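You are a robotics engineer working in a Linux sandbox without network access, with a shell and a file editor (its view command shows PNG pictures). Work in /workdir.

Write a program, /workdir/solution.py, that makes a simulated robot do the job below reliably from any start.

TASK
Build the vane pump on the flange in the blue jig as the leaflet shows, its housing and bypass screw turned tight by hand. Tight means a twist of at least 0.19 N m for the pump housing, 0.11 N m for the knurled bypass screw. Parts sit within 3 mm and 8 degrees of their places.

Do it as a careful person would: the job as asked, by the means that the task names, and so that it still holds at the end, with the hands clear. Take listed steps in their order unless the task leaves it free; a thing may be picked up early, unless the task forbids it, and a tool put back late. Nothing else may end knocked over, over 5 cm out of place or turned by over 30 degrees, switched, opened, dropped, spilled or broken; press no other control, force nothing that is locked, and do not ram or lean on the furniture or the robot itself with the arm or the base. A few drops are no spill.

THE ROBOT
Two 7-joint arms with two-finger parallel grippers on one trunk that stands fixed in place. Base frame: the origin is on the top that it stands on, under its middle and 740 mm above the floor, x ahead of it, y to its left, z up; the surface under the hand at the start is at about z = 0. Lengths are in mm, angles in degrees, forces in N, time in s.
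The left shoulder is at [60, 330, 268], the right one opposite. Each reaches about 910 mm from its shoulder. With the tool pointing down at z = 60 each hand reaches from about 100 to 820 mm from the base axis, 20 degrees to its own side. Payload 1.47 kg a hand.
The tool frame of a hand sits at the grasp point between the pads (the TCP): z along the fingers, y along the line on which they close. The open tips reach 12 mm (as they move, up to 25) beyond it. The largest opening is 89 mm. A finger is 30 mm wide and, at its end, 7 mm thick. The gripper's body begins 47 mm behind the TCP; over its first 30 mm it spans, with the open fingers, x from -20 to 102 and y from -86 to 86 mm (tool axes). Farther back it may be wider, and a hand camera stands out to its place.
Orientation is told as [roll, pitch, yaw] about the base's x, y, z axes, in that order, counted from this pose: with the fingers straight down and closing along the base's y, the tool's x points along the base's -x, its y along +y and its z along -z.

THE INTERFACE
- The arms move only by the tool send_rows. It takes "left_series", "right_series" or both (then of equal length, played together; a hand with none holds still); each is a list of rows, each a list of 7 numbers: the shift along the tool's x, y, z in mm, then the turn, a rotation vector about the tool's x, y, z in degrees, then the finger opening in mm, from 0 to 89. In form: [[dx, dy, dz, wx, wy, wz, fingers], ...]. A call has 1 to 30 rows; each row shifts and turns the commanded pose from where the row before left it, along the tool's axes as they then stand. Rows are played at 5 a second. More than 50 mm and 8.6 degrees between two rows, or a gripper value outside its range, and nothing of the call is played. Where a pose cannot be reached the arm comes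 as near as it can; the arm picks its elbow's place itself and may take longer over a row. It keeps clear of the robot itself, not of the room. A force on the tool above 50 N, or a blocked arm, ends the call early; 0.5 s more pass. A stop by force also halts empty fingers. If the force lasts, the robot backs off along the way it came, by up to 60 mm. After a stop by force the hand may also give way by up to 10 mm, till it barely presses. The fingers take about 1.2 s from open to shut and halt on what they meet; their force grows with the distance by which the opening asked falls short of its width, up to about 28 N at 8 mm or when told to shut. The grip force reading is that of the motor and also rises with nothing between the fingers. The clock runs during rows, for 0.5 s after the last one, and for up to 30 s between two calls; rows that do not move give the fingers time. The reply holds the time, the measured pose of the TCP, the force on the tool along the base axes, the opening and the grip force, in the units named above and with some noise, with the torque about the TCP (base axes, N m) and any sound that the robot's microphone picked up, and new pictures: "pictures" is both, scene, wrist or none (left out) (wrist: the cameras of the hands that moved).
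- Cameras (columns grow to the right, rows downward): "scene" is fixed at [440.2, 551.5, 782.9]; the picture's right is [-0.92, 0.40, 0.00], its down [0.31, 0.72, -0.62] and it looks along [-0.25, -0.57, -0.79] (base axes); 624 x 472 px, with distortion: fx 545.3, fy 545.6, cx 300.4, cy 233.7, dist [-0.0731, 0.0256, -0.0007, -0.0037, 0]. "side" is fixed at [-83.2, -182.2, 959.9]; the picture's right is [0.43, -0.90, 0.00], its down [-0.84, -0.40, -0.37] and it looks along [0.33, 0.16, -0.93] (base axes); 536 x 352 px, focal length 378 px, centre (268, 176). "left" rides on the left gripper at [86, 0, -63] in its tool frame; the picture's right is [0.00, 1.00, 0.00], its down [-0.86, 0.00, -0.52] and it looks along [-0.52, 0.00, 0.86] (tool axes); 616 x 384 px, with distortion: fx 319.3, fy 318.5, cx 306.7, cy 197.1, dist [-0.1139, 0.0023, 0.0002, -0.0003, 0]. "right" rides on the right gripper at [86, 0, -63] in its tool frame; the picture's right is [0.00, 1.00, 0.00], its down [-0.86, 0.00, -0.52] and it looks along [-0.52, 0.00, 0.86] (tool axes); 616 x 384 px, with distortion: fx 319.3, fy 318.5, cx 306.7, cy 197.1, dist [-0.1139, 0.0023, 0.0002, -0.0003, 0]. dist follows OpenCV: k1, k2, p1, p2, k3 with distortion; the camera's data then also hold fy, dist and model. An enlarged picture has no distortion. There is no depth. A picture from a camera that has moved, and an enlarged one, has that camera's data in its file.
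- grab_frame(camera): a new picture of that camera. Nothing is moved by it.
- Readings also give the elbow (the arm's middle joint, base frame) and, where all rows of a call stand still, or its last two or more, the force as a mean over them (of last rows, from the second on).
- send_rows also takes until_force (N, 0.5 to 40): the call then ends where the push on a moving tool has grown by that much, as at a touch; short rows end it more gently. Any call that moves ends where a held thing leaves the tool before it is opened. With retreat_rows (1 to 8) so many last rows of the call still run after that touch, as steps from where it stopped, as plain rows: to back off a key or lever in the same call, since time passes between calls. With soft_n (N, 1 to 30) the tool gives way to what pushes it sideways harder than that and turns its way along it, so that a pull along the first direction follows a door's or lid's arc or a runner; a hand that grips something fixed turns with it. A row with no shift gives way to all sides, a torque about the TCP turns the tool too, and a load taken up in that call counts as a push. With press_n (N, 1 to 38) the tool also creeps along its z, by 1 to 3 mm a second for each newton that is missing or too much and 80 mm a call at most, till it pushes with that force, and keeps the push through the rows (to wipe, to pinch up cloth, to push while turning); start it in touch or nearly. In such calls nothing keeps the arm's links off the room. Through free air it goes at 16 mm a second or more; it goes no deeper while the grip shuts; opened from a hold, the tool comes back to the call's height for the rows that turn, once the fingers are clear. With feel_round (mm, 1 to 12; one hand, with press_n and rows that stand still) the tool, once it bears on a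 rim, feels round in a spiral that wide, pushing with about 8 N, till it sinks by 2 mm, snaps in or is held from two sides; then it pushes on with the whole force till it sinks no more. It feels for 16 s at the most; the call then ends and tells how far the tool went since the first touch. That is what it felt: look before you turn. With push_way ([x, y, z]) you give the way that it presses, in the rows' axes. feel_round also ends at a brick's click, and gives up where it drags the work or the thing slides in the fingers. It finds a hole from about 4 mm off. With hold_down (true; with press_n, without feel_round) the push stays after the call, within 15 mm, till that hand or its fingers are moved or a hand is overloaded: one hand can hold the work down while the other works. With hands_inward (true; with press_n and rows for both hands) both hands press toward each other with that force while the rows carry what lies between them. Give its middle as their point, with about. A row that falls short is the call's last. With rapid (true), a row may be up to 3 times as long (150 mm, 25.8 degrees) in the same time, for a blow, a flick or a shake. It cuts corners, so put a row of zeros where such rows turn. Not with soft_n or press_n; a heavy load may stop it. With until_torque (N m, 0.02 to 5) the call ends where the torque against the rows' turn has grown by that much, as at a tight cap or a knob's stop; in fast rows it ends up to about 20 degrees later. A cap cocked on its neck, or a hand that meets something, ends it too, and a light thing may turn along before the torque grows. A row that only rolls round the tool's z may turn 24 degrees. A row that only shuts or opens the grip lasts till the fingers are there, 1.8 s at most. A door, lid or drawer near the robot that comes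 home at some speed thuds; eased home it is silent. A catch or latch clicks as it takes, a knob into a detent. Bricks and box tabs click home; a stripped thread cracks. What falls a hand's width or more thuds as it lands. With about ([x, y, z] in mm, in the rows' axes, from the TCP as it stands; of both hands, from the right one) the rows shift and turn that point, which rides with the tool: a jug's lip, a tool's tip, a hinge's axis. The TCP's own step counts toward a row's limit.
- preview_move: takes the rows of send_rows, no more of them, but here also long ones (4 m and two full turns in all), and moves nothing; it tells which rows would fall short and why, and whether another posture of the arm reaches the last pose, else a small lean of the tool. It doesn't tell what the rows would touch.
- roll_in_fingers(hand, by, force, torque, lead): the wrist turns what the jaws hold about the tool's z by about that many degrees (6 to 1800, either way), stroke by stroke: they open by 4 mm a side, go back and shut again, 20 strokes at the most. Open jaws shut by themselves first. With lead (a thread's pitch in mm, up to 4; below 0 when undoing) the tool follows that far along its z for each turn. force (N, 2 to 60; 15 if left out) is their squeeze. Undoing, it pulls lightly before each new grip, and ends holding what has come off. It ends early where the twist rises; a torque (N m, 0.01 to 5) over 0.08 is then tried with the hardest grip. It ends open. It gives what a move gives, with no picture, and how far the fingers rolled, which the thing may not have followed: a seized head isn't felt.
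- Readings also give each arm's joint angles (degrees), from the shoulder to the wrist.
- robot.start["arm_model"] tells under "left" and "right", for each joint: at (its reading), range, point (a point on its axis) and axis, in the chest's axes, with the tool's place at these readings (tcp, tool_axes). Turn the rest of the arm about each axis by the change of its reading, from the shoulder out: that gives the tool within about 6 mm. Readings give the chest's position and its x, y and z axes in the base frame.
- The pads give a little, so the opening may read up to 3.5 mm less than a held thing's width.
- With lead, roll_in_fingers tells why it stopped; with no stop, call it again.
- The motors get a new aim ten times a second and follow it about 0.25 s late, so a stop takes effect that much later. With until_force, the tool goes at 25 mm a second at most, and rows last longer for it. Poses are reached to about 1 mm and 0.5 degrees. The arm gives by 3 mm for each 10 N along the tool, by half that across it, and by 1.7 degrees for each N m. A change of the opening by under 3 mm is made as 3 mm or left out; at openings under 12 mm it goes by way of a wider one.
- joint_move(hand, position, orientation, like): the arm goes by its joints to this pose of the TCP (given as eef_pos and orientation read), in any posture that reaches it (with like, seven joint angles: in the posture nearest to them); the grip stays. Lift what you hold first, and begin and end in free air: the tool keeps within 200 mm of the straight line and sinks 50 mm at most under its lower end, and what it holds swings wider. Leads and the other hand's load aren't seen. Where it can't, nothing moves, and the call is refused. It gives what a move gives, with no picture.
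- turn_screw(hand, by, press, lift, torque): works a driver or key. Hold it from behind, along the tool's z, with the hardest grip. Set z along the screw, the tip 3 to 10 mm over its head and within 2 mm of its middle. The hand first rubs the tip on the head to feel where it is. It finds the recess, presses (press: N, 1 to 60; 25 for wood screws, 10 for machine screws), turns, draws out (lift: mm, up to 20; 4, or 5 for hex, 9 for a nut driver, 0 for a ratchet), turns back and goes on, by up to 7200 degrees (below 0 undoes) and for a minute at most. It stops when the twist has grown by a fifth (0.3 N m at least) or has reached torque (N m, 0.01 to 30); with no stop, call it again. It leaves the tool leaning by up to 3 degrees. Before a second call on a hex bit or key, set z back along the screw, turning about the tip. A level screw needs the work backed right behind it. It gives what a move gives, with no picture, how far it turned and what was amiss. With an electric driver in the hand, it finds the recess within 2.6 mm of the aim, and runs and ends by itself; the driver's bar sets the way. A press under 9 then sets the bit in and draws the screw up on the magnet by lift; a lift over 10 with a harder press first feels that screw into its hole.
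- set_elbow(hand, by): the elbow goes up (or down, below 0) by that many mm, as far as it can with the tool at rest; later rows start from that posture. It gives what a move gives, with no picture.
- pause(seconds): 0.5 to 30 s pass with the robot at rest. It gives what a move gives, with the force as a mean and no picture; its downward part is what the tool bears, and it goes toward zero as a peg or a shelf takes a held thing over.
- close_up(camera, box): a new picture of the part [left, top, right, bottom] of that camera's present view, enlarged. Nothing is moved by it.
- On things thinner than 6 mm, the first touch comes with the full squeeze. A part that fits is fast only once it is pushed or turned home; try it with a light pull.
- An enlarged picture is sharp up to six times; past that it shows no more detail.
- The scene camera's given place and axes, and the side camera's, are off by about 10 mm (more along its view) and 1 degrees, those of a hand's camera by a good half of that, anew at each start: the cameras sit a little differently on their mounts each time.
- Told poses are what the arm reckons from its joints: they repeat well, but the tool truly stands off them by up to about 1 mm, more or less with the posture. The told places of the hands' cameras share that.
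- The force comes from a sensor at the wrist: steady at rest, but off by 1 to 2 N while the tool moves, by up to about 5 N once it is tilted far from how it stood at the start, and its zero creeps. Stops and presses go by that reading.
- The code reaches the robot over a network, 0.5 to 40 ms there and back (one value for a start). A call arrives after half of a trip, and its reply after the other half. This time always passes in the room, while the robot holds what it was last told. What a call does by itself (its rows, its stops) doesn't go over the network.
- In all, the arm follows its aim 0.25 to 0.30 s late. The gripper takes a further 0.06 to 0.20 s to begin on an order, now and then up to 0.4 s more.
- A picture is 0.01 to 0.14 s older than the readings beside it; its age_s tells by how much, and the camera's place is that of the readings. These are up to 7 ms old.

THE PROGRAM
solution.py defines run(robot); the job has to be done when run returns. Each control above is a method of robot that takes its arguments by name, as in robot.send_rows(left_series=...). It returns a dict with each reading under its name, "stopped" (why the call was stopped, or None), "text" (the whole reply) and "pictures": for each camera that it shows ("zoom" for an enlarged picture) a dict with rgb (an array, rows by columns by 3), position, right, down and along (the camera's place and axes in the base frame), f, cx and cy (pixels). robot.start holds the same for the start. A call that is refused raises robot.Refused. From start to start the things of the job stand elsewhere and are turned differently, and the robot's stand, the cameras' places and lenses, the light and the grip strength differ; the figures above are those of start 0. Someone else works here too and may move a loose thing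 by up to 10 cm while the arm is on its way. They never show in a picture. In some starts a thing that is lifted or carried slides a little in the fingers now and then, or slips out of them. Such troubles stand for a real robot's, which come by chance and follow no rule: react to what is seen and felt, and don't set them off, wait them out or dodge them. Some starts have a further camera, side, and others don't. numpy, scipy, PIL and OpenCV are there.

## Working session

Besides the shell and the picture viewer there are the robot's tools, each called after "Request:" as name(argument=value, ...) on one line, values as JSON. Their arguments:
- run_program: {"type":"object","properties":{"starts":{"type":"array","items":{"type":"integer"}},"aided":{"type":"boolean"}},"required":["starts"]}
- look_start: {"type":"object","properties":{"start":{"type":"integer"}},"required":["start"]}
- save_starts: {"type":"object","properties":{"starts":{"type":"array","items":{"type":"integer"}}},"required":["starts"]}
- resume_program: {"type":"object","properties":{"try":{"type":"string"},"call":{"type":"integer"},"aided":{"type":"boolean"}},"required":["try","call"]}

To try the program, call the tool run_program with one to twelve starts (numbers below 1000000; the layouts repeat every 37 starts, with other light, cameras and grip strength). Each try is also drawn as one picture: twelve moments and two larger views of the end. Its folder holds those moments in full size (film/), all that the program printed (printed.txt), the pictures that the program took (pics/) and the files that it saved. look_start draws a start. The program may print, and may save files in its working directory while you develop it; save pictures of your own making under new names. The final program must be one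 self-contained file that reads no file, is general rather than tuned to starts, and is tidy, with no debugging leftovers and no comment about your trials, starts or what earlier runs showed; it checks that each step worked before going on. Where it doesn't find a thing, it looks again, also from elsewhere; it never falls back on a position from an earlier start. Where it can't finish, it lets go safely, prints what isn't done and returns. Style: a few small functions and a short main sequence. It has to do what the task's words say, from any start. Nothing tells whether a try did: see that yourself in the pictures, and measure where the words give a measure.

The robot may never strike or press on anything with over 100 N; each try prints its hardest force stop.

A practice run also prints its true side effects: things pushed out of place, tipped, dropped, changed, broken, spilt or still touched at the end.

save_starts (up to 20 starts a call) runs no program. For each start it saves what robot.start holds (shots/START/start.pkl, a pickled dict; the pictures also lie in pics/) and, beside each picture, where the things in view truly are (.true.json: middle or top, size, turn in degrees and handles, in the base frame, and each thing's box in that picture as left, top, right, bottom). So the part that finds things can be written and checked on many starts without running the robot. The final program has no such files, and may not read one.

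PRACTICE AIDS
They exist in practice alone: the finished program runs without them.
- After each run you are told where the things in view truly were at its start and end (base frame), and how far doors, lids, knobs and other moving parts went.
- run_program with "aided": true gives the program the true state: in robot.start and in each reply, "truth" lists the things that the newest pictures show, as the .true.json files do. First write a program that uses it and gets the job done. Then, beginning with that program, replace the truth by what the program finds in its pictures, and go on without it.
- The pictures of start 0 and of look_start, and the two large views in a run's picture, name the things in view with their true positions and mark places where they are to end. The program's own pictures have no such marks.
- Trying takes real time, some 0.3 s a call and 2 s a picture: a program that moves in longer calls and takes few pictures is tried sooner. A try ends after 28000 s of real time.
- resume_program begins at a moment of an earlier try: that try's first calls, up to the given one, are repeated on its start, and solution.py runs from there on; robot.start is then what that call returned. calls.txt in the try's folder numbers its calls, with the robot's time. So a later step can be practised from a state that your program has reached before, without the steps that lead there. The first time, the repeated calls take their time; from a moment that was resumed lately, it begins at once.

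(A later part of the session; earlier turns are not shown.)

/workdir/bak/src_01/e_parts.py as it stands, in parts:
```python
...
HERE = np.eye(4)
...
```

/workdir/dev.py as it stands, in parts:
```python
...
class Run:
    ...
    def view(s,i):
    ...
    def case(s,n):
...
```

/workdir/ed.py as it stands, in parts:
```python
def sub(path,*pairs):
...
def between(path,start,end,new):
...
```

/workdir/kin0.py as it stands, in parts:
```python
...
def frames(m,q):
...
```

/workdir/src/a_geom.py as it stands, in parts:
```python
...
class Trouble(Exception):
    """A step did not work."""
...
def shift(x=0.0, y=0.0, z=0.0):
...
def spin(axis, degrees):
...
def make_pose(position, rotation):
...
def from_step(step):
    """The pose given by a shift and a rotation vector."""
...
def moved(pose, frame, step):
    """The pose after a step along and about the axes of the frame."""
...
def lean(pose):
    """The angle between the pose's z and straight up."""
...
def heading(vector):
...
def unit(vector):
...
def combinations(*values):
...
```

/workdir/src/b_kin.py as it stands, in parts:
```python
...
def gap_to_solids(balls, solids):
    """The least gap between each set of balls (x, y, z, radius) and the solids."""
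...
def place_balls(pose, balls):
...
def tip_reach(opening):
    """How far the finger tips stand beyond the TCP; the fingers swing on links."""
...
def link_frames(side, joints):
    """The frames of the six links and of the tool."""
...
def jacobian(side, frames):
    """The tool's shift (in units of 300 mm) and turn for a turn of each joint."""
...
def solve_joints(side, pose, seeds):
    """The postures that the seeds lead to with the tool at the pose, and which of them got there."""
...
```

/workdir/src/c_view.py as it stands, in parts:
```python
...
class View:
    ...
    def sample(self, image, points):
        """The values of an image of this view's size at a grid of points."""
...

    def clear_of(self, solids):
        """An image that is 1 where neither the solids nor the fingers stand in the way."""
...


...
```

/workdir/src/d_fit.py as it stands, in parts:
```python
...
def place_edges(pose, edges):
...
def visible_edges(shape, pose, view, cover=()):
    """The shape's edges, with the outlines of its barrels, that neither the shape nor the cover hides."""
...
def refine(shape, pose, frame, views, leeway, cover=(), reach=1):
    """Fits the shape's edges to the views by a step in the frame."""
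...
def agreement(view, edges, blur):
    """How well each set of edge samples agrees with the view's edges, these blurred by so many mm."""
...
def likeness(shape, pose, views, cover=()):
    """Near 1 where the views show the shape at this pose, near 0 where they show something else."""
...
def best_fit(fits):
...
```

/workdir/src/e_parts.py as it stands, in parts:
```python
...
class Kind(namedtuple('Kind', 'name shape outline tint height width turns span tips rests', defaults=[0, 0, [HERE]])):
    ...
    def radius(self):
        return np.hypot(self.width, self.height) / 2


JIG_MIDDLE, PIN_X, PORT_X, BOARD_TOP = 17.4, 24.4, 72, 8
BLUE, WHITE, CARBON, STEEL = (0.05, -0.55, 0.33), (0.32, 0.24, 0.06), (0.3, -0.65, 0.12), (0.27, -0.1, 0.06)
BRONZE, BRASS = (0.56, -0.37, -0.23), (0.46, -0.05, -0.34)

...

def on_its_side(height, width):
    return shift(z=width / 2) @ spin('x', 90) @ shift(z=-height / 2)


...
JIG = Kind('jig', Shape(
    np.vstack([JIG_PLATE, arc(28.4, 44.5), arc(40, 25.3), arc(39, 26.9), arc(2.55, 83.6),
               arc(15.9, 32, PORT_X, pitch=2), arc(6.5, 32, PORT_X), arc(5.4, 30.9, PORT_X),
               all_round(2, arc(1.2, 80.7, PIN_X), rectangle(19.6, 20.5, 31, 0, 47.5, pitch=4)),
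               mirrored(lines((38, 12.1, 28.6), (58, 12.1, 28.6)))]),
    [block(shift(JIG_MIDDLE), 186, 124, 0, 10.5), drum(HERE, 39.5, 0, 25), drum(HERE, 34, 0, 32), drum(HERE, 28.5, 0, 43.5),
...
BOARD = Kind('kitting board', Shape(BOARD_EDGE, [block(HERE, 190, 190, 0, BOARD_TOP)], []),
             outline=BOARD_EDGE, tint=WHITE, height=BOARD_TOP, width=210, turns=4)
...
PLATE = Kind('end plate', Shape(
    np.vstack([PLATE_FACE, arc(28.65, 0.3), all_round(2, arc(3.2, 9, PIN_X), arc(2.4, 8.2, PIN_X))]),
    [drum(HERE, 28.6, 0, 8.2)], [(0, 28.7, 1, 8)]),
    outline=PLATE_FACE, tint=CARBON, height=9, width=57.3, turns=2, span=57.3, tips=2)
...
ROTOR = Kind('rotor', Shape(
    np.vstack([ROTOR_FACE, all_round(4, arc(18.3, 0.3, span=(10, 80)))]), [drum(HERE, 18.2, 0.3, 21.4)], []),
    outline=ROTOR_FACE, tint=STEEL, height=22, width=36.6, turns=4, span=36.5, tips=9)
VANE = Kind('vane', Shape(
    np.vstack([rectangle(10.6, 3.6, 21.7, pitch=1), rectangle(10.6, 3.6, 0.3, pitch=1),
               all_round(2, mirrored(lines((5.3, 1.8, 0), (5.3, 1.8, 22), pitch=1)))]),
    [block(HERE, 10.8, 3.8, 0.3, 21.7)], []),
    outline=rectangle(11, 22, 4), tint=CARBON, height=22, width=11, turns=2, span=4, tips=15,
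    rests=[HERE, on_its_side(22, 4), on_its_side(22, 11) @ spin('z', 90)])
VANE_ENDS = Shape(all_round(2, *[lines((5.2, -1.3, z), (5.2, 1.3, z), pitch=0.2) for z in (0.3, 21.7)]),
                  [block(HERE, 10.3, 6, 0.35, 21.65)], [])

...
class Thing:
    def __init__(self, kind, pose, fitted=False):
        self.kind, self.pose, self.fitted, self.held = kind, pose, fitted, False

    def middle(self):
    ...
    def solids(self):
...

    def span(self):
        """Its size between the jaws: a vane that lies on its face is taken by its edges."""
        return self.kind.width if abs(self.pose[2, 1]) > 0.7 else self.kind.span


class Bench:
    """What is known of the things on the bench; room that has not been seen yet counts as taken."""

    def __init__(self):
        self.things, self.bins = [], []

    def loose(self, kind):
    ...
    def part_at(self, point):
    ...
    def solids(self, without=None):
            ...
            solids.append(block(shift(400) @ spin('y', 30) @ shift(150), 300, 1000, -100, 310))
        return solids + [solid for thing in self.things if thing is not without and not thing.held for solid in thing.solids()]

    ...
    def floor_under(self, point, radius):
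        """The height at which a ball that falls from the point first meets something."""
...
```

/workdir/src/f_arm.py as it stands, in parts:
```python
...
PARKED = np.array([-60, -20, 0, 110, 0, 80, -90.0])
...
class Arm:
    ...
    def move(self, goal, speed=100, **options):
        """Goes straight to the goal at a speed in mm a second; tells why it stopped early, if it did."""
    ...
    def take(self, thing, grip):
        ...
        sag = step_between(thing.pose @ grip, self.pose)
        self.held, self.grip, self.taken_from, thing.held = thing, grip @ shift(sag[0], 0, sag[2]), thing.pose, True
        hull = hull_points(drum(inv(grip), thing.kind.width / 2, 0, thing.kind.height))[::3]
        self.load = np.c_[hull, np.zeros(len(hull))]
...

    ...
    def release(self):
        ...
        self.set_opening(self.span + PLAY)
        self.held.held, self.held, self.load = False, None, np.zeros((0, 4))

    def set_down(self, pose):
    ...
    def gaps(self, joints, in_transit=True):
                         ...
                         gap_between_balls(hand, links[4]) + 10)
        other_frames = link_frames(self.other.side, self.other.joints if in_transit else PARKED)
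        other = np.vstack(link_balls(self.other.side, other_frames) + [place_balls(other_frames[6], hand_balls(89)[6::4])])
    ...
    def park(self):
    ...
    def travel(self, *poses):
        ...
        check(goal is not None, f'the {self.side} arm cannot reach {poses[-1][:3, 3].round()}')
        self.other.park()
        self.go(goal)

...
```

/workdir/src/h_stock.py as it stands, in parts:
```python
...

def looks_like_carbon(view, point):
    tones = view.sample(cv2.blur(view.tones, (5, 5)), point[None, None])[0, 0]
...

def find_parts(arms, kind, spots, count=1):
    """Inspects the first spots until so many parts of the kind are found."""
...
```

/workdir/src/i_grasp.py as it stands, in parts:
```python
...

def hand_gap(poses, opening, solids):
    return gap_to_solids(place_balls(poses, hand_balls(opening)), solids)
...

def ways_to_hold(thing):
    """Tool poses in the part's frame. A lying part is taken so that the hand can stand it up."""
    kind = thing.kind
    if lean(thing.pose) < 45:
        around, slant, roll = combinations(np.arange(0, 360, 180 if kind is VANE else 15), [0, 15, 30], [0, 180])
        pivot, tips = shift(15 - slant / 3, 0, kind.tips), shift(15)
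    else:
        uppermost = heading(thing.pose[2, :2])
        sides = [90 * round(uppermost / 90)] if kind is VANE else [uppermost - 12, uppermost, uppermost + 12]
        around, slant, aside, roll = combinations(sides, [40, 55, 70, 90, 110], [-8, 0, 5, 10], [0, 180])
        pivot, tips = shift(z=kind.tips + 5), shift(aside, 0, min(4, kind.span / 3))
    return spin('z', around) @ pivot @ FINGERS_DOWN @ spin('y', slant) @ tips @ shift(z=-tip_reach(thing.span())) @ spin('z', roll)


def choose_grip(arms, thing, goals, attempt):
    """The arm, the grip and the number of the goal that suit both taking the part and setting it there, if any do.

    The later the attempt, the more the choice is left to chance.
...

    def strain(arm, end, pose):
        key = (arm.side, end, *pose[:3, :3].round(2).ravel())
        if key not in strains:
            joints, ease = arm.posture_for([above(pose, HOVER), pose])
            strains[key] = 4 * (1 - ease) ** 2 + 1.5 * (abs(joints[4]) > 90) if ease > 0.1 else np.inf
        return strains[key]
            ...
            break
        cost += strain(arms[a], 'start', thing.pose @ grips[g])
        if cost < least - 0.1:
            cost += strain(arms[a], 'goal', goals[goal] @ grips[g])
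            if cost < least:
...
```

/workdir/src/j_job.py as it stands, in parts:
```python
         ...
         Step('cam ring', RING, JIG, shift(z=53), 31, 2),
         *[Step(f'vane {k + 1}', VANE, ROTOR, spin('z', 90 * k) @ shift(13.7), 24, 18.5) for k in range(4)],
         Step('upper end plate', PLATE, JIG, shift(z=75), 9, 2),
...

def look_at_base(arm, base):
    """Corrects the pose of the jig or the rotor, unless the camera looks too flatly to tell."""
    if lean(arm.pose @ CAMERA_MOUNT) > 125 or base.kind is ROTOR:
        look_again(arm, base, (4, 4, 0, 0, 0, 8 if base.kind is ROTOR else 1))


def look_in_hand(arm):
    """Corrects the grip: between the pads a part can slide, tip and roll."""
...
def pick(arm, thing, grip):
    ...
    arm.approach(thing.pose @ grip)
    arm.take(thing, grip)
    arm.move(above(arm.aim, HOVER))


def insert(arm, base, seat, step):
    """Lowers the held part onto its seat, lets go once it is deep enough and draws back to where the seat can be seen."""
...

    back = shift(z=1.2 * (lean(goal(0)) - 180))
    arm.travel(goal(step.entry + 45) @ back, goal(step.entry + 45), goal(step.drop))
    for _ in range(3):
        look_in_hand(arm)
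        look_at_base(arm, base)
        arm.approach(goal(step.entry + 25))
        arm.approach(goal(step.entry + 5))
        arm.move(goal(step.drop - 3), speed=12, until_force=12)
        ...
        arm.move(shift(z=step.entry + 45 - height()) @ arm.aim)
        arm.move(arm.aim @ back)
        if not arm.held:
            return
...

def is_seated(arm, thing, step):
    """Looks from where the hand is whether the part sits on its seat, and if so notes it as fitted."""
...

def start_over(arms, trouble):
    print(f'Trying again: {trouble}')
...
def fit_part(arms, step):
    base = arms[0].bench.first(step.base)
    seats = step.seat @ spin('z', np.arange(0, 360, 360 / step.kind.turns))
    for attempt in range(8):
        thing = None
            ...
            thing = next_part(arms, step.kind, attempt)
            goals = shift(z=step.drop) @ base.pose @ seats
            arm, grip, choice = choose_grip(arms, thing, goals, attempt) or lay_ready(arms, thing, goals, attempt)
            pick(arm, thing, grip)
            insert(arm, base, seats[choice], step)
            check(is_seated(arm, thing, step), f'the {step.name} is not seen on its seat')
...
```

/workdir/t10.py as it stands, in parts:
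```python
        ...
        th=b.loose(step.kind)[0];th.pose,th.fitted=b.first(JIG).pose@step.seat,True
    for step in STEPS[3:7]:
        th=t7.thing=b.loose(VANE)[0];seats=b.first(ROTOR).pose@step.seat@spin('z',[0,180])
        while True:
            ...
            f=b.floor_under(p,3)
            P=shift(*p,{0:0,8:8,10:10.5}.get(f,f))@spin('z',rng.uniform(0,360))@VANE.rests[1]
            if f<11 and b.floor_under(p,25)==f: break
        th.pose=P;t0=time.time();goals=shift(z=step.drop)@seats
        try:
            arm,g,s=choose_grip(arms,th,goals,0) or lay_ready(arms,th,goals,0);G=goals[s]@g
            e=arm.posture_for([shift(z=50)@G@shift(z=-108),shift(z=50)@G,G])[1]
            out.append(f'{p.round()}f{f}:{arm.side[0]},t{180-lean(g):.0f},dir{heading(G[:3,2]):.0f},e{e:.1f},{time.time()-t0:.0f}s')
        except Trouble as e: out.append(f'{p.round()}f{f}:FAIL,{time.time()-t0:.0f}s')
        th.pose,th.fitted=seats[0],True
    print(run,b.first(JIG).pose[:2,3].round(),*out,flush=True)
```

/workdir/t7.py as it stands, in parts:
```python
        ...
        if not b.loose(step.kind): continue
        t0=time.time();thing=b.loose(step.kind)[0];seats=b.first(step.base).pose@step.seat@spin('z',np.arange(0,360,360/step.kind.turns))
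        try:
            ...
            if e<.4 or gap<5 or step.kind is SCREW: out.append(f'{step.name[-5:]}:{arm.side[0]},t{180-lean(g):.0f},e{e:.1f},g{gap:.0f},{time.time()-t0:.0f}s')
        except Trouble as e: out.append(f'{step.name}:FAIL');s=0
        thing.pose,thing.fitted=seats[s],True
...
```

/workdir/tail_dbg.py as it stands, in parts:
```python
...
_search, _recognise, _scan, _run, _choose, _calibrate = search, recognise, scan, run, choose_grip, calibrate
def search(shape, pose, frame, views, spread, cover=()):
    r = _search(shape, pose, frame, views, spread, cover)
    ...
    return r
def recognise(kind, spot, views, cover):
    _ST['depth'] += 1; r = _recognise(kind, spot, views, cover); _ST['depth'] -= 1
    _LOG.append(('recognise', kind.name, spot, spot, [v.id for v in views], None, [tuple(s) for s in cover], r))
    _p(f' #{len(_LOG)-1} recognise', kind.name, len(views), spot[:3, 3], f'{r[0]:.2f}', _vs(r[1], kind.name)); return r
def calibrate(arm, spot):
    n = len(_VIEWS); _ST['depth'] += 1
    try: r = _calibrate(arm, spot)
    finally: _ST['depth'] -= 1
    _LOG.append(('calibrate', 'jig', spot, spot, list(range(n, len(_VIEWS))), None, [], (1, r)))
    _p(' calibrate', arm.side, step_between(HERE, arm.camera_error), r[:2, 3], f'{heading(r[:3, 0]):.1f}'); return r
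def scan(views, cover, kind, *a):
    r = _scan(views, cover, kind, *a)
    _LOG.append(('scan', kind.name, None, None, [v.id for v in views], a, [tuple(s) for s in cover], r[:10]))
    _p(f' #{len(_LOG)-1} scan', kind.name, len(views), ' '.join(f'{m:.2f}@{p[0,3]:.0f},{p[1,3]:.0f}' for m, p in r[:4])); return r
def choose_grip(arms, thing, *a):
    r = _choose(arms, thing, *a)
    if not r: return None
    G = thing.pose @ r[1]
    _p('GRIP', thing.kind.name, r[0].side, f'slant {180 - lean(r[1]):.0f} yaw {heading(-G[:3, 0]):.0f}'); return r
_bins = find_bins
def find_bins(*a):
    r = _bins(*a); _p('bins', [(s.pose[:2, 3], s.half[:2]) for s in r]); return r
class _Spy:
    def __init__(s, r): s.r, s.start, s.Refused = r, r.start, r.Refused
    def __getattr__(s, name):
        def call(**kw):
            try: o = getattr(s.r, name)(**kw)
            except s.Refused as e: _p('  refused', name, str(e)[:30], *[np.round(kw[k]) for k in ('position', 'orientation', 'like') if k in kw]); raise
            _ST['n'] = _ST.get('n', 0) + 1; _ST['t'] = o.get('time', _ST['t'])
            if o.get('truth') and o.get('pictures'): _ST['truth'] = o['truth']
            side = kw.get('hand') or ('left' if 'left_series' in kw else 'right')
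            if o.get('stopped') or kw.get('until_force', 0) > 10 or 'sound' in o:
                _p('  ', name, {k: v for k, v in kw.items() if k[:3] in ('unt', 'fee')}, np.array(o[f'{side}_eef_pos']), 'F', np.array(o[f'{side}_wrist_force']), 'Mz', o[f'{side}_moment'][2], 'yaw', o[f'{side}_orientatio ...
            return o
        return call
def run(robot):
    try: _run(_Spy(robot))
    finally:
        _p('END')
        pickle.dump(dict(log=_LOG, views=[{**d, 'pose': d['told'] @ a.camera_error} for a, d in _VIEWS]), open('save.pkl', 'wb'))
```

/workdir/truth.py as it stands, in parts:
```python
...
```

View /workdir/pics/m29.png

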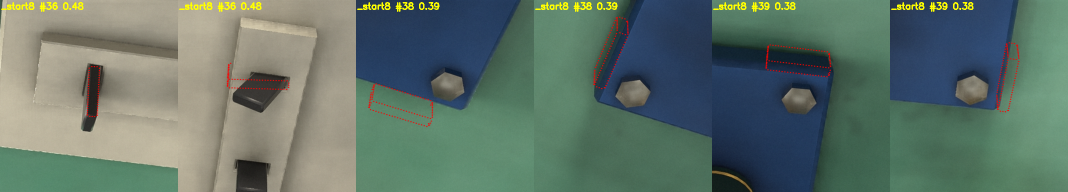

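```bash
cd /workdir; python - <<'E'
from ed import *
between('d_fit.py',"def search(",None,'''def breed(score, spread, blurs):
    """The step within the spread that scores best, found by nudging the best ones ever more finely."""
    random = np.random.default_rng(0)
    count = int(np.clip(np.prod(1 + spread / np.repeat([2, 10], 3)), 200, 2000))
    steps = random.triangular(-1, 0, 1, (count, 6)) * spread
    for blur in blurs:
        best = steps[np.argsort(-score(steps, blur))[:20]]
        nudges = random.normal(size=(200, 6)) * np.minimum(spread / 3, blur * np.repeat([0.5, 2], 3))
        steps = np.vstack([best, np.clip(best.repeat(10, 0) + nudges, -spread, spread)])
    return steps[0]


def search(shape, pose, frame, views, spread, cover=()):
    """Looks for the shape within a spread of steps in the frame; gives its likeness and its pose."""
    sights = [(view, visible_edges(shape, pose, view, cover)) for view in views]
    sights = [(view, edges[::len(edges) // 120 + 1]) for view, edges in sights if len(edges) > 10]
    if not sights:
        return 0, pose

    def score(steps, blur):
        return np.mean([agreement(view, place_edges(moved(pose, frame, steps), edges), blur) for view, edges in sights], 0)

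    spread = np.array(spread, float)
    step = breed(score, spread, np.geomspace(np.clip(spread[:3].max() / 4, 0.8, 2.5), 0.4, 6))
    pose = refine(shape, moved(pose, frame, step), frame @ from_step(step), views, spread / 3 + 0.01, cover)
    return likeness(shape, pose, views, cover), pose
''')
sub('c_view.py',("""    def clear_of(self, solids):""","""    def carbon(self):
        \"\"\"An image that is 1 where the picture is dark and grey.\"\"\"
        tones = cv2.GaussianBlur(self.tones, None, 1)
        return np.float32((np.ptp(tones, axis=-1) < 0.2) & (tones.mean(-1) < 4.8))

    def clear_of(self, solids):"""))
between('g_find.py',"def recognise(",None,'''def recognise(kind, spot, views, cover):
    """Looks for a round part near the spot, flat on the bench, on a board or aslant; gives its likeness and its pose."""
    fits = []
    for rest in kind.rests:
        upright = lean(rest) < 1
        frame = shift(z=(rest @ shift(z=0.8 * kind.height))[2, 3])
        for yaw in range(0, 1 if upright else 360, 45):
            for floor, rise, slant in ((0, 2, 0), (BOARD_TOP, 2, 0), (max(spot[2, 3], 5), 8, 25)):
                start = shift(*spot[:2, 3], floor) @ spin('z', heading(spot[:3, 0]) + yaw)
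                score, pose = search(kind.shape, start @ rest, start @ frame, views,
                                     (14, 14, rise, slant, slant * upright, 30), cover)
                fits.append((score - slant / 500, pose))
        if best_fit(fits)[0] > VERY_SURE:
            break
    turned = best_fit(fits)[1] @ spin('z', np.arange(0, 360 / kind.turns, 30))
    return best_fit([search(kind.shape, pose, pose, views, (1, 1, 0, 0, 0, 20), cover) for pose in turned])


def recognise_vane(spot, views, cover, dark_things):
    """Looks for a vane near the spot, however it leans, by how much dark it covers; gives its likeness and its pose."""
    darks = [cv2.blur(view.carbon() * view.clear_of(dark_things), (3, 3)) for view in views]
    near = [solid for solid in cover if gap_to_solids(place_balls(spot, np.zeros((1, 4))), [solid]) < 10]

    def pose_at(steps, roll):
        x, y, z, tilt, _, yaw = steps.T
        return spot @ shift(x, y, z + 3) @ spin('z', yaw) @ spin('x', tilt) @ spin('z', roll) @ shift(z=-VANE.height / 2)

    def darkness(poses):
        skin = place_edges(poses, VANE_SKIN)
        bare = gap_to_solids(np.dstack([skin[..., :3], 0 * skin[..., 0]])[:, :, None], near) > 0
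        areas = np.array([bare * abs(skin[..., 3:] @ unit((view.pose - spot)[:3, 3])) for view in views])
        covered = areas * [view.sample(dark, skin[..., :3]) for view, dark in zip(views, darks)]
        return covered.sum((0, 2)), areas.sum((0, 2))

    fits = []
    for roll in (0, 90):
        rough = pose_at(breed(lambda steps, _, roll=roll: [2, -1] @ np.array(darkness(pose_at(steps, roll))),
                              np.array([25, 25, 16, 150, 0, 180]), np.geomspace(5, 0.6, 12)), roll)
        score, pose = search(VANE.shape, rough, rough @ shift(z=VANE.height / 2), views, (1.5, 1.5, 2, 6, 6, 6), cover)
        covered, whole = darkness(pose[None])
        fits.append((score * (covered[0] > 0.75 * whole[0]), pose))
    return best_fit(fits)
''')
sub('e_parts.py',(""",
    rests=[HERE, on_its_side(22, 4), on_its_side(22, 11) @ spin('z', 90)])
""",""")
VANE_SKIN = place_edges(shift(z=11), box_skin(np.array([11, 4, 22])))
"""),
("""def on_its_side(""","""def box_skin(size):
    \"\"\"Points on the faces of a box, each with a normal as long as the area that it stands for.\"\"\"
    faces = []
    for normal in np.eye(3):
        shares = [[-0.5, 0.5] if across else np.linspace(-0.5, 0.5, 2 * (length // 2) + 1)[1::2]
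                  for across, length in zip(normal, size)]
        points = np.transpose(combinations(*shares)) * size
        faces.append(np.c_[points, np.tile(normal * size.prod() / size / len(points), (len(points), 1))])
    return np.vstack(faces)


def on_its_side("""))
between('h_stock.py',"def looks_like_carbon(","def find_parts(",'''def free_end_up(vane, bench):
    """A vane's ends are alike: the one with more room round it counts as its top."""
    return max((vane, vane @ shift(z=VANE.height) @ spin('x', 180)),
               key=lambda pose: gap_to_solids(place_balls(shift(z=25) @ pose, np.array([[0, 0, 30, 0]])), bench.solids()))


def inspect(arms, kind, spot):
    """Looks closely at a spot; if the part is there, notes it as the next of its kind to be taken."""
    bench = arms[0].bench
    spot = make_pose([*spot[:2, 3], bench.floor_under(spot[:3, 3], kind.width / 4)], spot[:3, :3])
    views = close_views(arms, (spot @ shift(z=kind.height / 3))[:3, 3], kind.radius + 20, 210)
    if kind is VANE and views:
        dark_things = [solid for thing in bench.loose(VANE) + bench.loose(PLATE) for solid in thing.solids()]
        score, pose = recognise_vane(spot, views, bench.cover(), dark_things)
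        pose = free_end_up(pose, bench)
    else:
        score, pose = recognise(kind, spot, views, bench.cover())
    found = score > SURE and not bench.part_at(Thing(kind, pose).middle())
    if found:
        bench.things.insert(0, Thing(kind, pose))
    return found


''')
sub('i_grasp.py',("def hand_gap(",'''def righted(pose, share=1):
    """The tool pose turned about the TCP by that share of the way to fingers down."""
    turn = unit(np.cross(pose[:3, 2], [0, 0, -1])) * (180 - lean(pose)) * share
    return moved(pose, shift(*pose[:3, 3]), np.r_[0, 0, 0, turn])


def hand_gap('''))
between('j_job.py',"def look_at_base(","def look_in_hand(",'''def look_at_base(arm, base):
    look_again(arm, base, (4, 4, 0, 0, 0, 1 if base.kind is JIG else 8))


''')
sub('j_job.py',("""    back = shift(z=1.2 * (lean(goal(0)) - 180))
    arm.travel(goal(step.entry + 45) @ back, goal(step.entry + 45), goal(step.drop))
""","""    arm.travel(*[righted(goal(step.entry + 45), share) for share in (1, 0.7, 0.3)], goal(step.drop))
"""),
("        arm.approach(goal(step.entry + 25))\n","        arm.move(goal(step.entry + 35))\n"),
("        arm.move(arm.aim @ back)\n","        arm.move(righted(arm.aim))\n"))
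sub('/workdir/tail_dbg.py',("def calibrate(arm, spot):","""_rv = recognise_vane
def recognise_vane(spot, views, cover, dark):
    _ST['depth'] += 1; r = _rv(spot, views, cover, dark); _ST['depth'] -= 1
    _LOG.append(('recognise', 'vane', spot, spot, [v.id for v in views], [tuple(s) for s in dark], [tuple(s) for s in cover], r))
    _p(f' #{len(_LOG)-1} recognise vane', len(views), spot[:3, 3], f'{r[0]:.2f}', _vs(r[1], 'vane')); return r
def calibrate(arm, spot):"""))
E
cat > t12.py <<'E'
from dev import *
import os
for run in sorted(glob.glob('runs/02[45]*/save.pkl')):
    R=Run(run.split('/')[1]);out=[]
    for n,l in enumerate(R.log):
        if l[0]=='recognise' and l[1]=='vane':
            K,spot,_,V,_,cover,r=R.case(n);t0=time.time();s,p=recognise_vane(spot,V,cover,[]);m=Thing(VANE,p).middle()
            T=[t for v in V for t in v.truth if t['name'].endswith('vane') and norm((t['centre']-spot[:3,3])[:2])<22]
            if T: out.append(f"#{n}:{s:.2f} e{norm(m-T[0]['centre']):.1f} l{min(lean(p),180-lean(p)):.0f}/{T[0].get('tilt')}")
            else: out.append(f'F#{n}:{s:.2f}' if s else '-')
    if out: print(run[5:16],f'{time.time()-t0:.1f}s',*out,flush=True)
E
python t12.py
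```

```text
024_start3/ 0.7s #66:0.69 e1.4 l87/90 #68:0.64 e1.6 l87/90 #70:0.67 e1.3 l87/90 #72:0.68 e1.9 l86/90 #74:0.68 e1.3 l87/90 #76:0.67 e1.4 l86/90 #78:0.66 e1.3 l86/90 #80:0.68 e1.5 l86/90
024_start7/ 0.6s - - - - - - - -
025_start0/ 0.9s #46:0.60 e0.7 l0/0 #48:0.54 e1.7 l1/0 #50:0.59 e1.1 l1/0 #52:0.59 e1.1 l1/0 #54:0.58 e1.4 l1/0
025_start1/ 0.9s #43:0.68 e1.1 l1/0 #45:0.65 e1.6 l2/0 #47:0.67 e1.4 l1/0 #49:0.69 e1.0 l24/24 #51:0.68 e1.1 l23/24 #53:0.62 e1.8 l45/45 - - - F#58:0.68 - - #62:0.64 e1.3 l1/0 #64:0.62 e1.2 l1/0
025_start8/ 0.8s #36:0.63 e0.3 l26/25 - - - - - - - - - - - - - - - - - - - - - -
```

```bash
cd /workdir; python - <<'E'
from ed import *
sub('e_parts.py',("""        return self.kind.width if abs(self.pose[2, 1]) > 0.7 else self.kind.span
""","""        return self.kind.width if abs(self.pose[2, 1]) > 0.7 else self.kind.span

    def rest(self):
        \"\"\"Its pose on a level top, standing or lying as it does now.\"\"\"
        if lean(self.pose) < 45:
            return HERE
        thickness = self.kind.span + self.kind.width - self.span()
        return on_its_side(self.kind.height, thickness) @ spin('z', 90 - heading(self.pose[2, :2]))
"""),
("""        return np.hypot(self.width, self.height) / 2
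""","""        return np.hypot(self.width, self.height) / 2

    @property
    def symmetries(self):
        return spin('z', np.arange(self.turns) * 360 / self.turns)
"""))
sub('i_grasp.py',("def hand_gap(",'''def way_in(pose, height):
    """From an upright lookout above the tool pose down to it."""
    return [righted(above(pose, height), share) for share in np.linspace(1, 0, 1 + int(190 - lean(pose)) // 25)] + [pose]


def hand_gap('''),
("""    def strain(arm, end, pose):
        key = (arm.side, end, *pose[:3, :3].round(2).ravel())
        if key not in strains:
            joints, ease = arm.posture_for([above(pose, HOVER), pose])
""","""    def strain(arm, end, poses):
        key = (arm.side, end, *poses[-1][:3, :3].round(2).ravel())
        if key not in strains:
            joints, ease = arm.posture_for(poses)
"""),
("strain(arms[a], 'start', thing.pose @ grips[g])","strain(arms[a], 'start', [above(thing.pose @ grips[g], HOVER), thing.pose @ grips[g]])"),
("strain(arms[a], 'goal', goals[goal] @ grips[g])","strain(arms[a], 'goal', way_in(goals[goal] @ grips[g], 70))"))
sub('j_job.py',("arm.travel(*[righted(goal(step.entry + 45), share) for share in (1, 0.7, 0.3)], goal(step.drop))","arm.travel(*way_in(goal(step.entry), 45), goal(step.drop))"),
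("*[Step(f'vane {k + 1}', VANE, ROTOR, spin('z', 90 * k) @ shift(13.7), 24, 18.5) for k in range(4)],","*[Step(f'vane {number}', VANE, ROTOR, shift(13.7), 24, 18.5) for number in (1, 2, 3, 4)],"))
between('j_job.py',"def is_seated(","def start_over(",'''def free_seats(bench, step):
    """The poses on the base that the step's part may still take."""
    seats = np.vstack(step.base.symmetries[:, None] @ step.seat @ step.kind.symmetries)
    for thing in bench.things:
        if thing.fitted and thing.kind is step.kind:
            seats = seats[norm((bench.first(step.base).pose @ seats - thing.pose)[:, :3, 3], axis=1) > 10]
    return seats


def is_seated(arm, thing, step):
    """Looks from where the hand is whether the part sits on the nearest seat, and if so notes it as fitted."""
    base, last = arm.bench.first(step.base), thing.pose
    nearest = min(free_seats(arm.bench, step), key=lambda seat: norm((base.pose @ seat - last)[:2, 3]))
    thing.pose = base.pose @ nearest
    look_at_base(arm, base)
    seat = thing.pose = base.pose @ nearest
    if thing.kind is VANE:
        thing.fitted = slot_is_filled(arm, thing)
    else:
        thing.fitted = look_again(arm, thing, (1, 1, 15, 0, 0, 20)) and abs((seat - thing.pose)[2, 3]) < 3
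    thing.pose = shift(z=(seat - thing.pose)[2, 3]) @ thing.pose if thing.fitted else last
    return thing.fitted


def is_seated_after_all(arms, thing, step):
    """Looks from other places whether a part that left the fingers over its seat sits on it."""
    seat = Thing(thing.kind, arms[0].bench.first(step.base).pose @ step.seat).middle()
    return norm((thing.middle() - seat)[:2]) < 35 and any(
        look_around(arm, seat, 20, [200]) and is_seated(arm, thing, step) for arm in arms)


def lay_ready(arms, thing, goals, attempt):
    """Lays a part that is hard to get at on a free spot of a board; gives the grip that takes it on from there."""
    bench = arms[0].bench
    x, y, yaw = combinations([-45, 0, 45], [-45, 0, 45], np.arange(0, 360, 90))
    spots = np.vstack([board.pose @ shift(x, y, BOARD_TOP + 0.5) @ spin('z', yaw) for board in bench.loose(BOARD)])
    room = gap_to_solids(place_balls(spots, np.zeros((1, 4))), bench.cover(thing))
    for pose in spots[np.argsort(-room)][:min((room > 60).sum(), 16)] @ thing.rest():
        onward = choose_grip(arms, Thing(thing.kind, pose), goals, attempt)
        first = onward and choose_grip(arms, thing, pose[None], attempt)
        if first:
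            pick(first[0], thing, first[1])
            first[0].set_down(pose)
            return onward
    raise Trouble(f'no hand can get at the {thing.kind.name}')


''')
sub('j_job.py',("""    base = arms[0].bench.first(step.base)
    seats = step.seat @ spin('z', np.arange(0, 360, 360 / step.kind.turns))
""","""    base, seats = arms[0].bench.first(step.base), free_seats(arms[0].bench, step)
"""))
sub('/workdir/t10.py',("seats=b.first(ROTOR).pose@step.seat@spin('z',[0,180])","seats=b.first(ROTOR).pose@free_seats(b,step)"),("VANE.rests[1]","on_its_side(22,4)"),("th.pose=P;","th.pose=free_end_up(P,b);"),
("[shift(z=50)@G@shift(z=-108),shift(z=50)@G,G]","way_in(G,50)"),("th.pose,th.fitted=seats[0],True","th.pose,th.fitted=seats[s],True"),("except Trouble as e: out","except Trouble as e: s=0;out"),("    for step in STEPS[3:7]:","    for step in STEPS[3:7]*bool(b.loose(VANE)):"))
sub('/workdir/t7.py',("seats=b.first(step.base).pose@step.seat@spin('z',np.arange(0,360,360/step.kind.turns))","seats=b.first(step.base).pose@free_seats(b,step)"))
E
./build.sh tail_dbg.py; cp -r src bak/src_04; (timeout 400 python t10.py "[0,2,3,4]" & timeout 400 python t10.py "[5,6,7,8]"; wait)
```

```text
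1493 solution.py
5 [303.  67.] [260. -37.]f10:r,t70,dir135,e1.0,1s [262.  -6.]f10:l,t90,dir45,e0.5,1s [256.  13.]f10:l,t90,dir-135,e0.4,1s [261. -21.]f10:FAIL,7s
0 [250.  30.] [ 201. -127.]f0:l,t90,dir45,e0.6,1s [ 197. -110.]f0:l,t90,dir-135,e0.7,1s [ 231. -158.]f8:FAIL,8s [208. -67.]f10:FAIL,5s
6 [300.  30.] [ 262. -101.]f0:FAIL,9s [262. -76.]f10:l,t90,dir45,e0.6,1s [262. -84.]f10:r,t90,dir135,e0.4,0s RELAY t90 [275. -82.]f10:r,t90,dir135,e0.5,1s
7 [306.  27.] [342. -86.]f10:l,t90,dir45,e0.7,1s [ 333. -130.]f8:r,t70,dir135,e1.0,1s RELAY t90 [ 251. -208.]f8:l,t90,dir45,e0.5,2s [ 249. -231.]f8:FAIL,6s
2 [309. 199.] [236.  71.]f0:FAIL,8s [240.  56.]f0:FAIL,9s [257. 106.]f10:FAIL,8s [223.  61.]f0:FAIL,3s
8 [294.  87.] [255. -51.]f0:l,t90,dir-135,e0.7,1s [ 242. -201.]f8:l,t90,dir45,e0.2,1s [258. -91.]f0:FAIL,4s [238. -89.]f0:FAIL,3s
3 [300.  54.] [248. -31.]f10:l,t90,dir45,e0.4,1s [ 273. -123.]f8:l,t90,dir45,e0.6,1s RELAY t90 [257. -77.]f8:r,t90,dir135,e0.2,1s [269. -51.]f10:r,t40,dir135,e1.0,1s
4 [270.  12.]
```

```bash
cd /workdir; cat > t13.py <<'E'
from t7 import *
def diag(arm,poses):
    joints=np.vstack([arm.joints,SEEDS]);T=np.ones((len(joints),5))
    for pose in poses[::-1]:
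        joints,ok=solve_joints(arm.side,pose,joints)
        if not ok.any(): return 'noIK'
        joints=joints[ok];frames=link_frames(arm.side,joints);room,own=arm.gaps(joints,False)
        margin=np.minimum(joints-JOINT_LOW,JOINT_HIGH-joints)/[15,15,15,12,15,15,25];ag=np.linalg.svd(jacobian(arm.side,frames),compute_uv=False)[:,-1]
        T=np.minimum(T[ok],np.c_[(room-8)/30,(own-13)/30,margin.min(-1)-.2,(ag-.08)/.2,(frames[2][:,2,3]-250)/150])
    k=T.min(1).argmax();return f"{T[k].min():.1f}{'ROMAE'[T[k].argmin()]}"
for run in eval(sys.argv[1]):
    b,arms=world(run)
    for step in STEPS[:3]:
        if not b.loose(step.kind): b.things.append(Thing(step.kind,HERE))
        th=b.loose(step.kind)[0];th.pose,th.fitted=b.first(JIG).pose@step.seat,True
    step=STEPS[3];th=Thing(VANE,shift(300,-600)@on_its_side(22,4));G=ways_to_hold(th);G=G[awkwardness(th.pose@G,th,b)<np.inf]
    seats=shift(z=step.drop)@b.first(ROTOR).pose@free_seats(b,step);out={}
    for s in seats:
        for g in G:
            P=s@g
            if P[2,0]>0: out[round(float(heading(P[:3,2])))]=f"{awkwardness(P[None],th,b)[0]:.0f}:"+','.join(diag(a,way_in(P,70)) for a in arms)
    print(run,b.first(JIG).pose[:2,3].round(),len(G),bool(b.loose(LEAFLET)),sorted(out.items()),flush=True)
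E
python t13.py "[0,1,3,5,6,8,9,12,14,16]"
```

```text
0 [250.  30.] 10 True [(-135, 'inf:-1.6R,noIK'), (-45, 'inf:noIK,-1.6R'), (45, 'inf:-1.6R,-3.1R'), (135, 'inf:noIK,-2.3R')]
1 [ 309. -105.] 10 True [(-135, 'inf:-1.6R,-1.6R'), (-45, 'inf:-1.6R,-1.6R'), (45, 'inf:-3.0R,noIK'), (135, 'inf:noIK,-2.1R')]
3 [300.  54.] 10 True [(-135, 'inf:-1.8R,noIK'), (-45, 'inf:noIK,-1.6R'), (45, 'inf:-1.6R,-3.1R'), (135, 'inf:noIK,-1.6R')]
5 [303.  67.] 10 True [(-135, 'inf:-1.6R,noIK'), (-45, 'inf:noIK,-1.9R'), (45, 'inf:-1.6R,-1.6R'), (135, 'inf:noIK,-1.6R')]
6 [300.  30.] 10 True [(-135, 'inf:-2.4R,noIK'), (-45, 'inf:noIK,-1.6R'), (45, 'inf:-1.6R,-3.1R'), (135, 'inf:noIK,-1.6R')]
8 [294.  87.] 10 True [(-135, 'inf:-1.6R,noIK'), (-45, 'inf:noIK,-2.5R'), (45, 'inf:-1.6R,-1.6R'), (135, 'inf:-3.0R,-2.9R')]
9 [324.  -6.] 10 True [(-135, 'inf:-2.1R,noIK'), (-45, 'inf:-3.1R,-1.6R'), (45, 'inf:-1.6R,-3.1R'), (135, 'inf:noIK,-1.6R')]
12 [255. -20.] 10 True [(-135, 'inf:-1.6R,noIK'), (-45, 'inf:-3.1R,-1.8R'), (45, 'inf:-1.6R,-3.1R'), (135, 'inf:noIK,-1.7R')]
14 [310.  75.] 10 True [(-135, 'inf:-1.6R,noIK'), (-45, 'inf:noIK,-2.2R'), (45, 'inf:-1.6R,-1.6R'), (135, 'inf:noIK,-1.6R')]
16 [298.  72.] 10 True [(-135, 'inf:-1.6R,noIK'), (-45, 'inf:noIK,-2.1R'), (45, 'inf:-1.6R,-1.6R'), (135, 'inf:noIK,-2.3R')]
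```

```bash
cd /workdir; sed -i 's/if P\[2,0\]>0: out/if P[2,0]>0 and awkwardness(P[None],th,b)[0]<99: out/; s/f"{awkwardness(P\[None\],th,b)\[0\]:.0f}:"/f"t{180-lean(g):.0f}:"/' t13.py; python t13.py "[0,1,3,5,6,8,9,12,14,16]"
```

```text
0 [250.  30.] 10 True [(-135, 't90:0.7R,noIK'), (-45, 't90:-1.0R,-0.3R'), (45, 't90:-0.0R,-1.1O'), (135, 't90:-1.5R,-1.5R')]
1 [ 309. -105.] 10 True [(-135, 't90:0.7R,0.2E'), (-45, 't90:0.0R,-0.2R'), (45, 't90:-2.9R,noIK'), (135, 't90:noIK,-0.8R')]
3 [300.  54.] 10 True [(-135, 't90:-0.5R,noIK'), (-45, 't90:noIK,-1.6R'), (45, 't90:0.4M,-0.7R'), (135, 't90:0.0E,0.2R')]
5 [303.  67.] 10 True [(-135, 't90:0.4R,noIK'), (-45, 't90:noIK,-2.0R'), (45, 't90:0.2R,-0.1M'), (135, 't90:-0.0R,-0.0R')]
6 [300.  30.] 10 True [(-135, 't90:-1.1R,noIK'), (-45, 't90:noIK,-0.9R'), (45, 't90:0.6R,-0.8R'), (135, 't90:noIK,0.9A')]
8 [294.  87.] 10 True [(-135, 't90:0.7E,noIK'), (-45, 't90:noIK,-2.5R'), (45, 't90:-0.0R,-0.0R'), (135, 't90:-1.5R,-1.5R')]
9 [324.  -6.] 10 True [(-135, 't90:-0.8R,noIK'), (-45, 't90:-1.2R,0.3R'), (45, 't90:-0.1R,-1.1R'), (135, 't90:noIK,-0.1R')]
12 [255. -20.] 10 True [(-135, 't90:-0.2R,-0.2R'), (-45, 't90:-1.4O,0.3R'), (45, 't90:-0.1R,-1.3O'), (135, 't90:noIK,-0.4R')]
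14 [310.  75.] 10 True [(-135, 't90:-0.1R,noIK'), (-45, 't90:noIK,-2.3R'), (45, 't90:0.1R,-0.0M'), (135, 't90:-0.1R,-0.1R')]
16 [298.  72.] 10 True [(-135, 't90:0.5R,noIK'), (-45, 't90:noIK,-2.2R'), (45, 't90:0.2R,-0.0M')]
```

```bash
cd /workdir; python - <<'E'
from ed import *
sub('e_parts.py',("self.kind, self.pose, self.fitted, self.held = kind, pose, fitted, False","self.kind, self.pose, self.fitted, self.hands = kind, pose, fitted, 0"),
("not thing.held for","not thing.hands for"),
("VANE_SKIN =","END_FOR_END = shift(z=22) @ spin('x', 180)\nVANE_SKIN ="),
("""    def span(self):
        \"\"\"Its size between the jaws: a vane that lies on its face is taken by its edges.\"\"\"
        return self.kind.width if abs(self.pose[2, 1]) > 0.7 else self.kind.span
""","""    def lies_on_its_face(self):
        return self.kind is VANE and abs(self.pose[2, 1]) > 0.75

    def span(self):
        return self.kind.width if self.lies_on_its_face() else self.kind.span
"""),
("""        if lean(self.pose) < 45:
            return HERE
        thickness = self.kind.span + self.kind.width - self.span()
        return on_its_side(self.kind.height, thickness) @ spin('z', 90 - heading(self.pose[2, :2]))
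""","""        lying = on_its_side(self.kind.height, self.kind.width) @ spin('z', 90 - heading(self.pose[2, :2]))
        return HERE if lean(self.pose) < 45 else lying
"""))
sub('h_stock.py',("vane @ shift(z=VANE.height) @ spin('x', 180)","vane @ END_FOR_END"))
sub('f_arm.py',("        self.held, self.grip, self.taken_from, thing.held = thing, grip @ shift(sag[0], 0, sag[2]), thing.pose, True\n","        self.held, self.grip, self.taken_from = thing, grip @ shift(sag[0], 0, sag[2]), thing.pose\n        thing.hands += 1\n"),
("        self.held.held, self.held, self.load = False, None, np.zeros((0, 4))\n","        self.held.hands -= 1\n        self.held, self.load = None, np.zeros((0, 4))\n"),
("self.other.joints if in_transit else PARKED","self.other.joints if in_transit or self.other.held else PARKED"),
("        self.other.park()\n","        if not self.other.held:\n            self.other.park()\n"))
between('i_grasp.py',"def ways_to_hold(","def choose_grip(",'''def ways_to_hold(thing):
    """Tool poses in the part's frame. A lying part is taken aslant, so that the hand can stand it up."""
    kind, uppermost = thing.kind, heading(thing.pose[2, :2])
    sides = [90 * round(uppermost / 90)] if kind is VANE else [uppermost - 12, uppermost, uppermost + 12]
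    if lean(thing.pose) < 45:
        around, slant, roll = combinations(np.arange(0, 360, 180 if kind is VANE else 15), [0, 15, 30], [0, 180])
        pivot, tips = shift(15 - slant / 3, 0, kind.tips), shift(15)
    elif thing.lies_on_its_face():
        around, slant, roll = combinations(sides, 90, [0, 180])
        pivot, tips = shift(z=13), shift(15, 0, 1.3)
    else:
        around, slant, aside, roll = combinations(sides, [40, 55, 70, 90, 110], [-8, 0, 5, 10], [0, 180])
        pivot, tips = shift(z=kind.tips + 5), shift(aside, 0, 4)
    return spin('z', around) @ pivot @ FINGERS_DOWN @ spin('y', slant) @ tips @ shift(z=-tip_reach(thing.span())) @ spin('z', roll)


''')
sub('j_job.py',("""    arm.take(thing, grip)
""","""    arm.take(thing, grip)
    if arm.other.held:
        arm.other.release()
        arm.taken_from = shift(*arm.other.taken_from[:3, 3])
"""),
("def start_over(",'''def pass_over(arms, vane, attempt):
    """One hand takes a vane that lies on its face by the edges and offers it; gives the other hand, which then has it."""
    jig_y = arms[0].bench.first(JIG).pose[1, 3]
    for giver in np.repeat(sorted(arms, key=lambda arm: arm.effort(vane.middle())), 2):
        offer = shift(330, jig_y - np.copysign(110, jig_y), 190) @ spin('x', -140 * SIDES[giver.side])
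        offer = offer @ spin('z', heading(offer[2, :2]) - np.copysign(90, vane.pose[2, 1]))
        choice = choose_grip([giver], vane, offer[None], attempt)
        if choice:
            pick(giver, vane, choice[1])
            giver.travel(offer @ giver.grip)
            giver.grip = END_FOR_END @ giver.grip
            look_in_hand(giver)
            grips = VANE.symmetries @ ways_to_hold(vane)[0]
            pick(giver.other, vane, max(grips, key=lambda grip: giver.other.posture_for([vane.pose @ grip])[1]))
            return giver.other
        vane.pose = vane.pose @ END_FOR_END
    raise Trouble('no hand can get at the vane')


def fetch(arms, thing, goals, attempt):
    """Gets the part into a hand that can set it at one of the goals; gives the arm and the number of that goal."""
    if thing.lies_on_its_face():
        arm = pass_over(arms, thing, attempt)
        return arm, np.argmax([arm.posture_for(way_in(goal @ arm.grip, 70))[1] for goal in goals])
    arm, grip, goal = choose_grip(arms, thing, goals, attempt) or lay_ready(arms, thing, goals, attempt)
    pick(arm, thing, grip)
    return arm, goal


def start_over('''),
("""            goals = shift(z=step.drop) @ base.pose @ seats
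            arm, grip, choice = choose_grip(arms, thing, goals, attempt) or lay_ready(arms, thing, goals, attempt)
            pick(arm, thing, grip)
""","""            arm, choice = fetch(arms, thing, shift(z=step.drop) @ base.pose @ seats, attempt)
"""))
E
cat > t14.py <<'E'
from t7 import *
b,arms=world(0)
for X in (270,330):
 for y in (-110,0,110):
  out=[]
  for giver in arms:
    v=Thing(VANE,shift(300,-600)@on_its_side(22,4))
    offer=shift(X,y,190)@spin('x',-140*SIDES[giver.side]);offer=offer@spin('z',heading(offer[2,:2])-np.copysign(90,v.pose[2,1]))
    for g in ways_to_hold(v):
        giver.held=giver.other.held=None;giver.other.joints=PARKED;j,e=giver.posture_for(way_in(offer@g,70));o=f'{giver.side[0]} z{(offer@g)[1:3,2].round(1)} a{awkwardness((offer@g)[None],v,b)[0]:.0f} e{e:.1f}'
        if j is not None:
            giver.joints=giver.posture_for([offer@g])[0];giver.held=v;w=Thing(VANE,offer@END_FOR_END)
            for h in VANE.symmetries@ways_to_hold(w)[0]:
                j,e=giver.other.posture_for([above(w.pose@h,100),w.pose@h]);o+=f' /{e:.1f}'+('' if j is None else 'w' if next(giver.other.ways_to(j),None) else 'X')
        out.append(o)
  print(X,y,*out,sep=' | ')
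E
python t14.py
```

```text
270 | -110 | l z[-0.8 -0.6] a2 e1.0 /0.6w /0.6w | l z[-0.8 -0.6] a2 e1.0 /0.0 /0.0 | r z[ 0.8 -0.6] a2 e0.8 /0.6w /0.6w | r z[ 0.8 -0.6] a2 e0.7 /0.0 /0.0
270 | 0 | l z[-0.8 -0.6] a2 e1.0 /0.6w /0.6w | l z[-0.8 -0.6] a2 e1.0 /0.0 /0.0 | r z[ 0.8 -0.6] a2 e1.0 /0.6w /0.6w | r z[ 0.8 -0.6] a2 e1.0 /0.0 /0.0
270 | 110 | l z[-0.8 -0.6] a2 e0.8 /0.6w /0.6w | l z[-0.8 -0.6] a2 e0.7 /0.0 /0.0 | r z[ 0.8 -0.6] a2 e1.0 /0.6w /0.6w | r z[ 0.8 -0.6] a2 e1.0 /0.0 /0.0
330 | -110 | l z[-0.8 -0.6] a2 e0.9 /0.6w /0.6w | l z[-0.8 -0.6] a2 e1.0 /0.0 /0.0 | r z[ 0.8 -0.6] a2 e1.0 /0.6w /0.6w | r z[ 0.8 -0.6] a2 e1.0 /0.0 /0.0
330 | 0 | l z[-0.8 -0.6] a2 e1.0 /0.6w /0.6w | l z[-0.8 -0.6] a2 e1.0 /0.0 /0.0 | r z[ 0.8 -0.6] a2 e1.0 /0.6w /0.6w | r z[ 0.8 -0.6] a2 e1.0 /0.0 /0.0
330 | 110 | l z[-0.8 -0.6] a2 e1.0 /0.6w /0.6w | l z[-0.8 -0.6] a2 e1.0 /0.0 /0.0 | r z[ 0.8 -0.6] a2 e0.9 /0.6w /0.6w | r z[ 0.8 -0.6] a2 e1.0 /0.0 /0.0
```

```bash
cd /workdir; sed -i 's/^for X in (270,330):/for a in arms: a.width=13\nfor X in (330,):/' t14.py; python t14.py | cut -c1-200
```

```text
330 | -110 | l z[-0.8 -0.6] a2 e0.9 /0.8w /0.8w | l z[-0.8 -0.6] a2 e1.0 /0.8w /0.8w | r z[ 0.8 -0.6] a2 e1.0 /0.8w /0.8w | r z[ 0.8 -0.6] a2 e1.0 /0.8w /0.8w
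330 | 0 | l z[-0.8 -0.6] a2 e1.0 /0.8w /0.8w | l z[-0.8 -0.6] a2 e1.0 /0.8w /0.8w | r z[ 0.8 -0.6] a2 e1.0 /0.8w /0.8w | r z[ 0.8 -0.6] a2 e1.0 /0.8w /0.8w
330 | 110 | l z[-0.8 -0.6] a2 e1.0 /0.8w /0.8w | l z[-0.8 -0.6] a2 e1.0 /0.8w /0.8w | r z[ 0.8 -0.6] a2 e0.9 /0.8w /0.8w | r z[ 0.8 -0.6] a2 e1.0 /0.8w /0.8w
```

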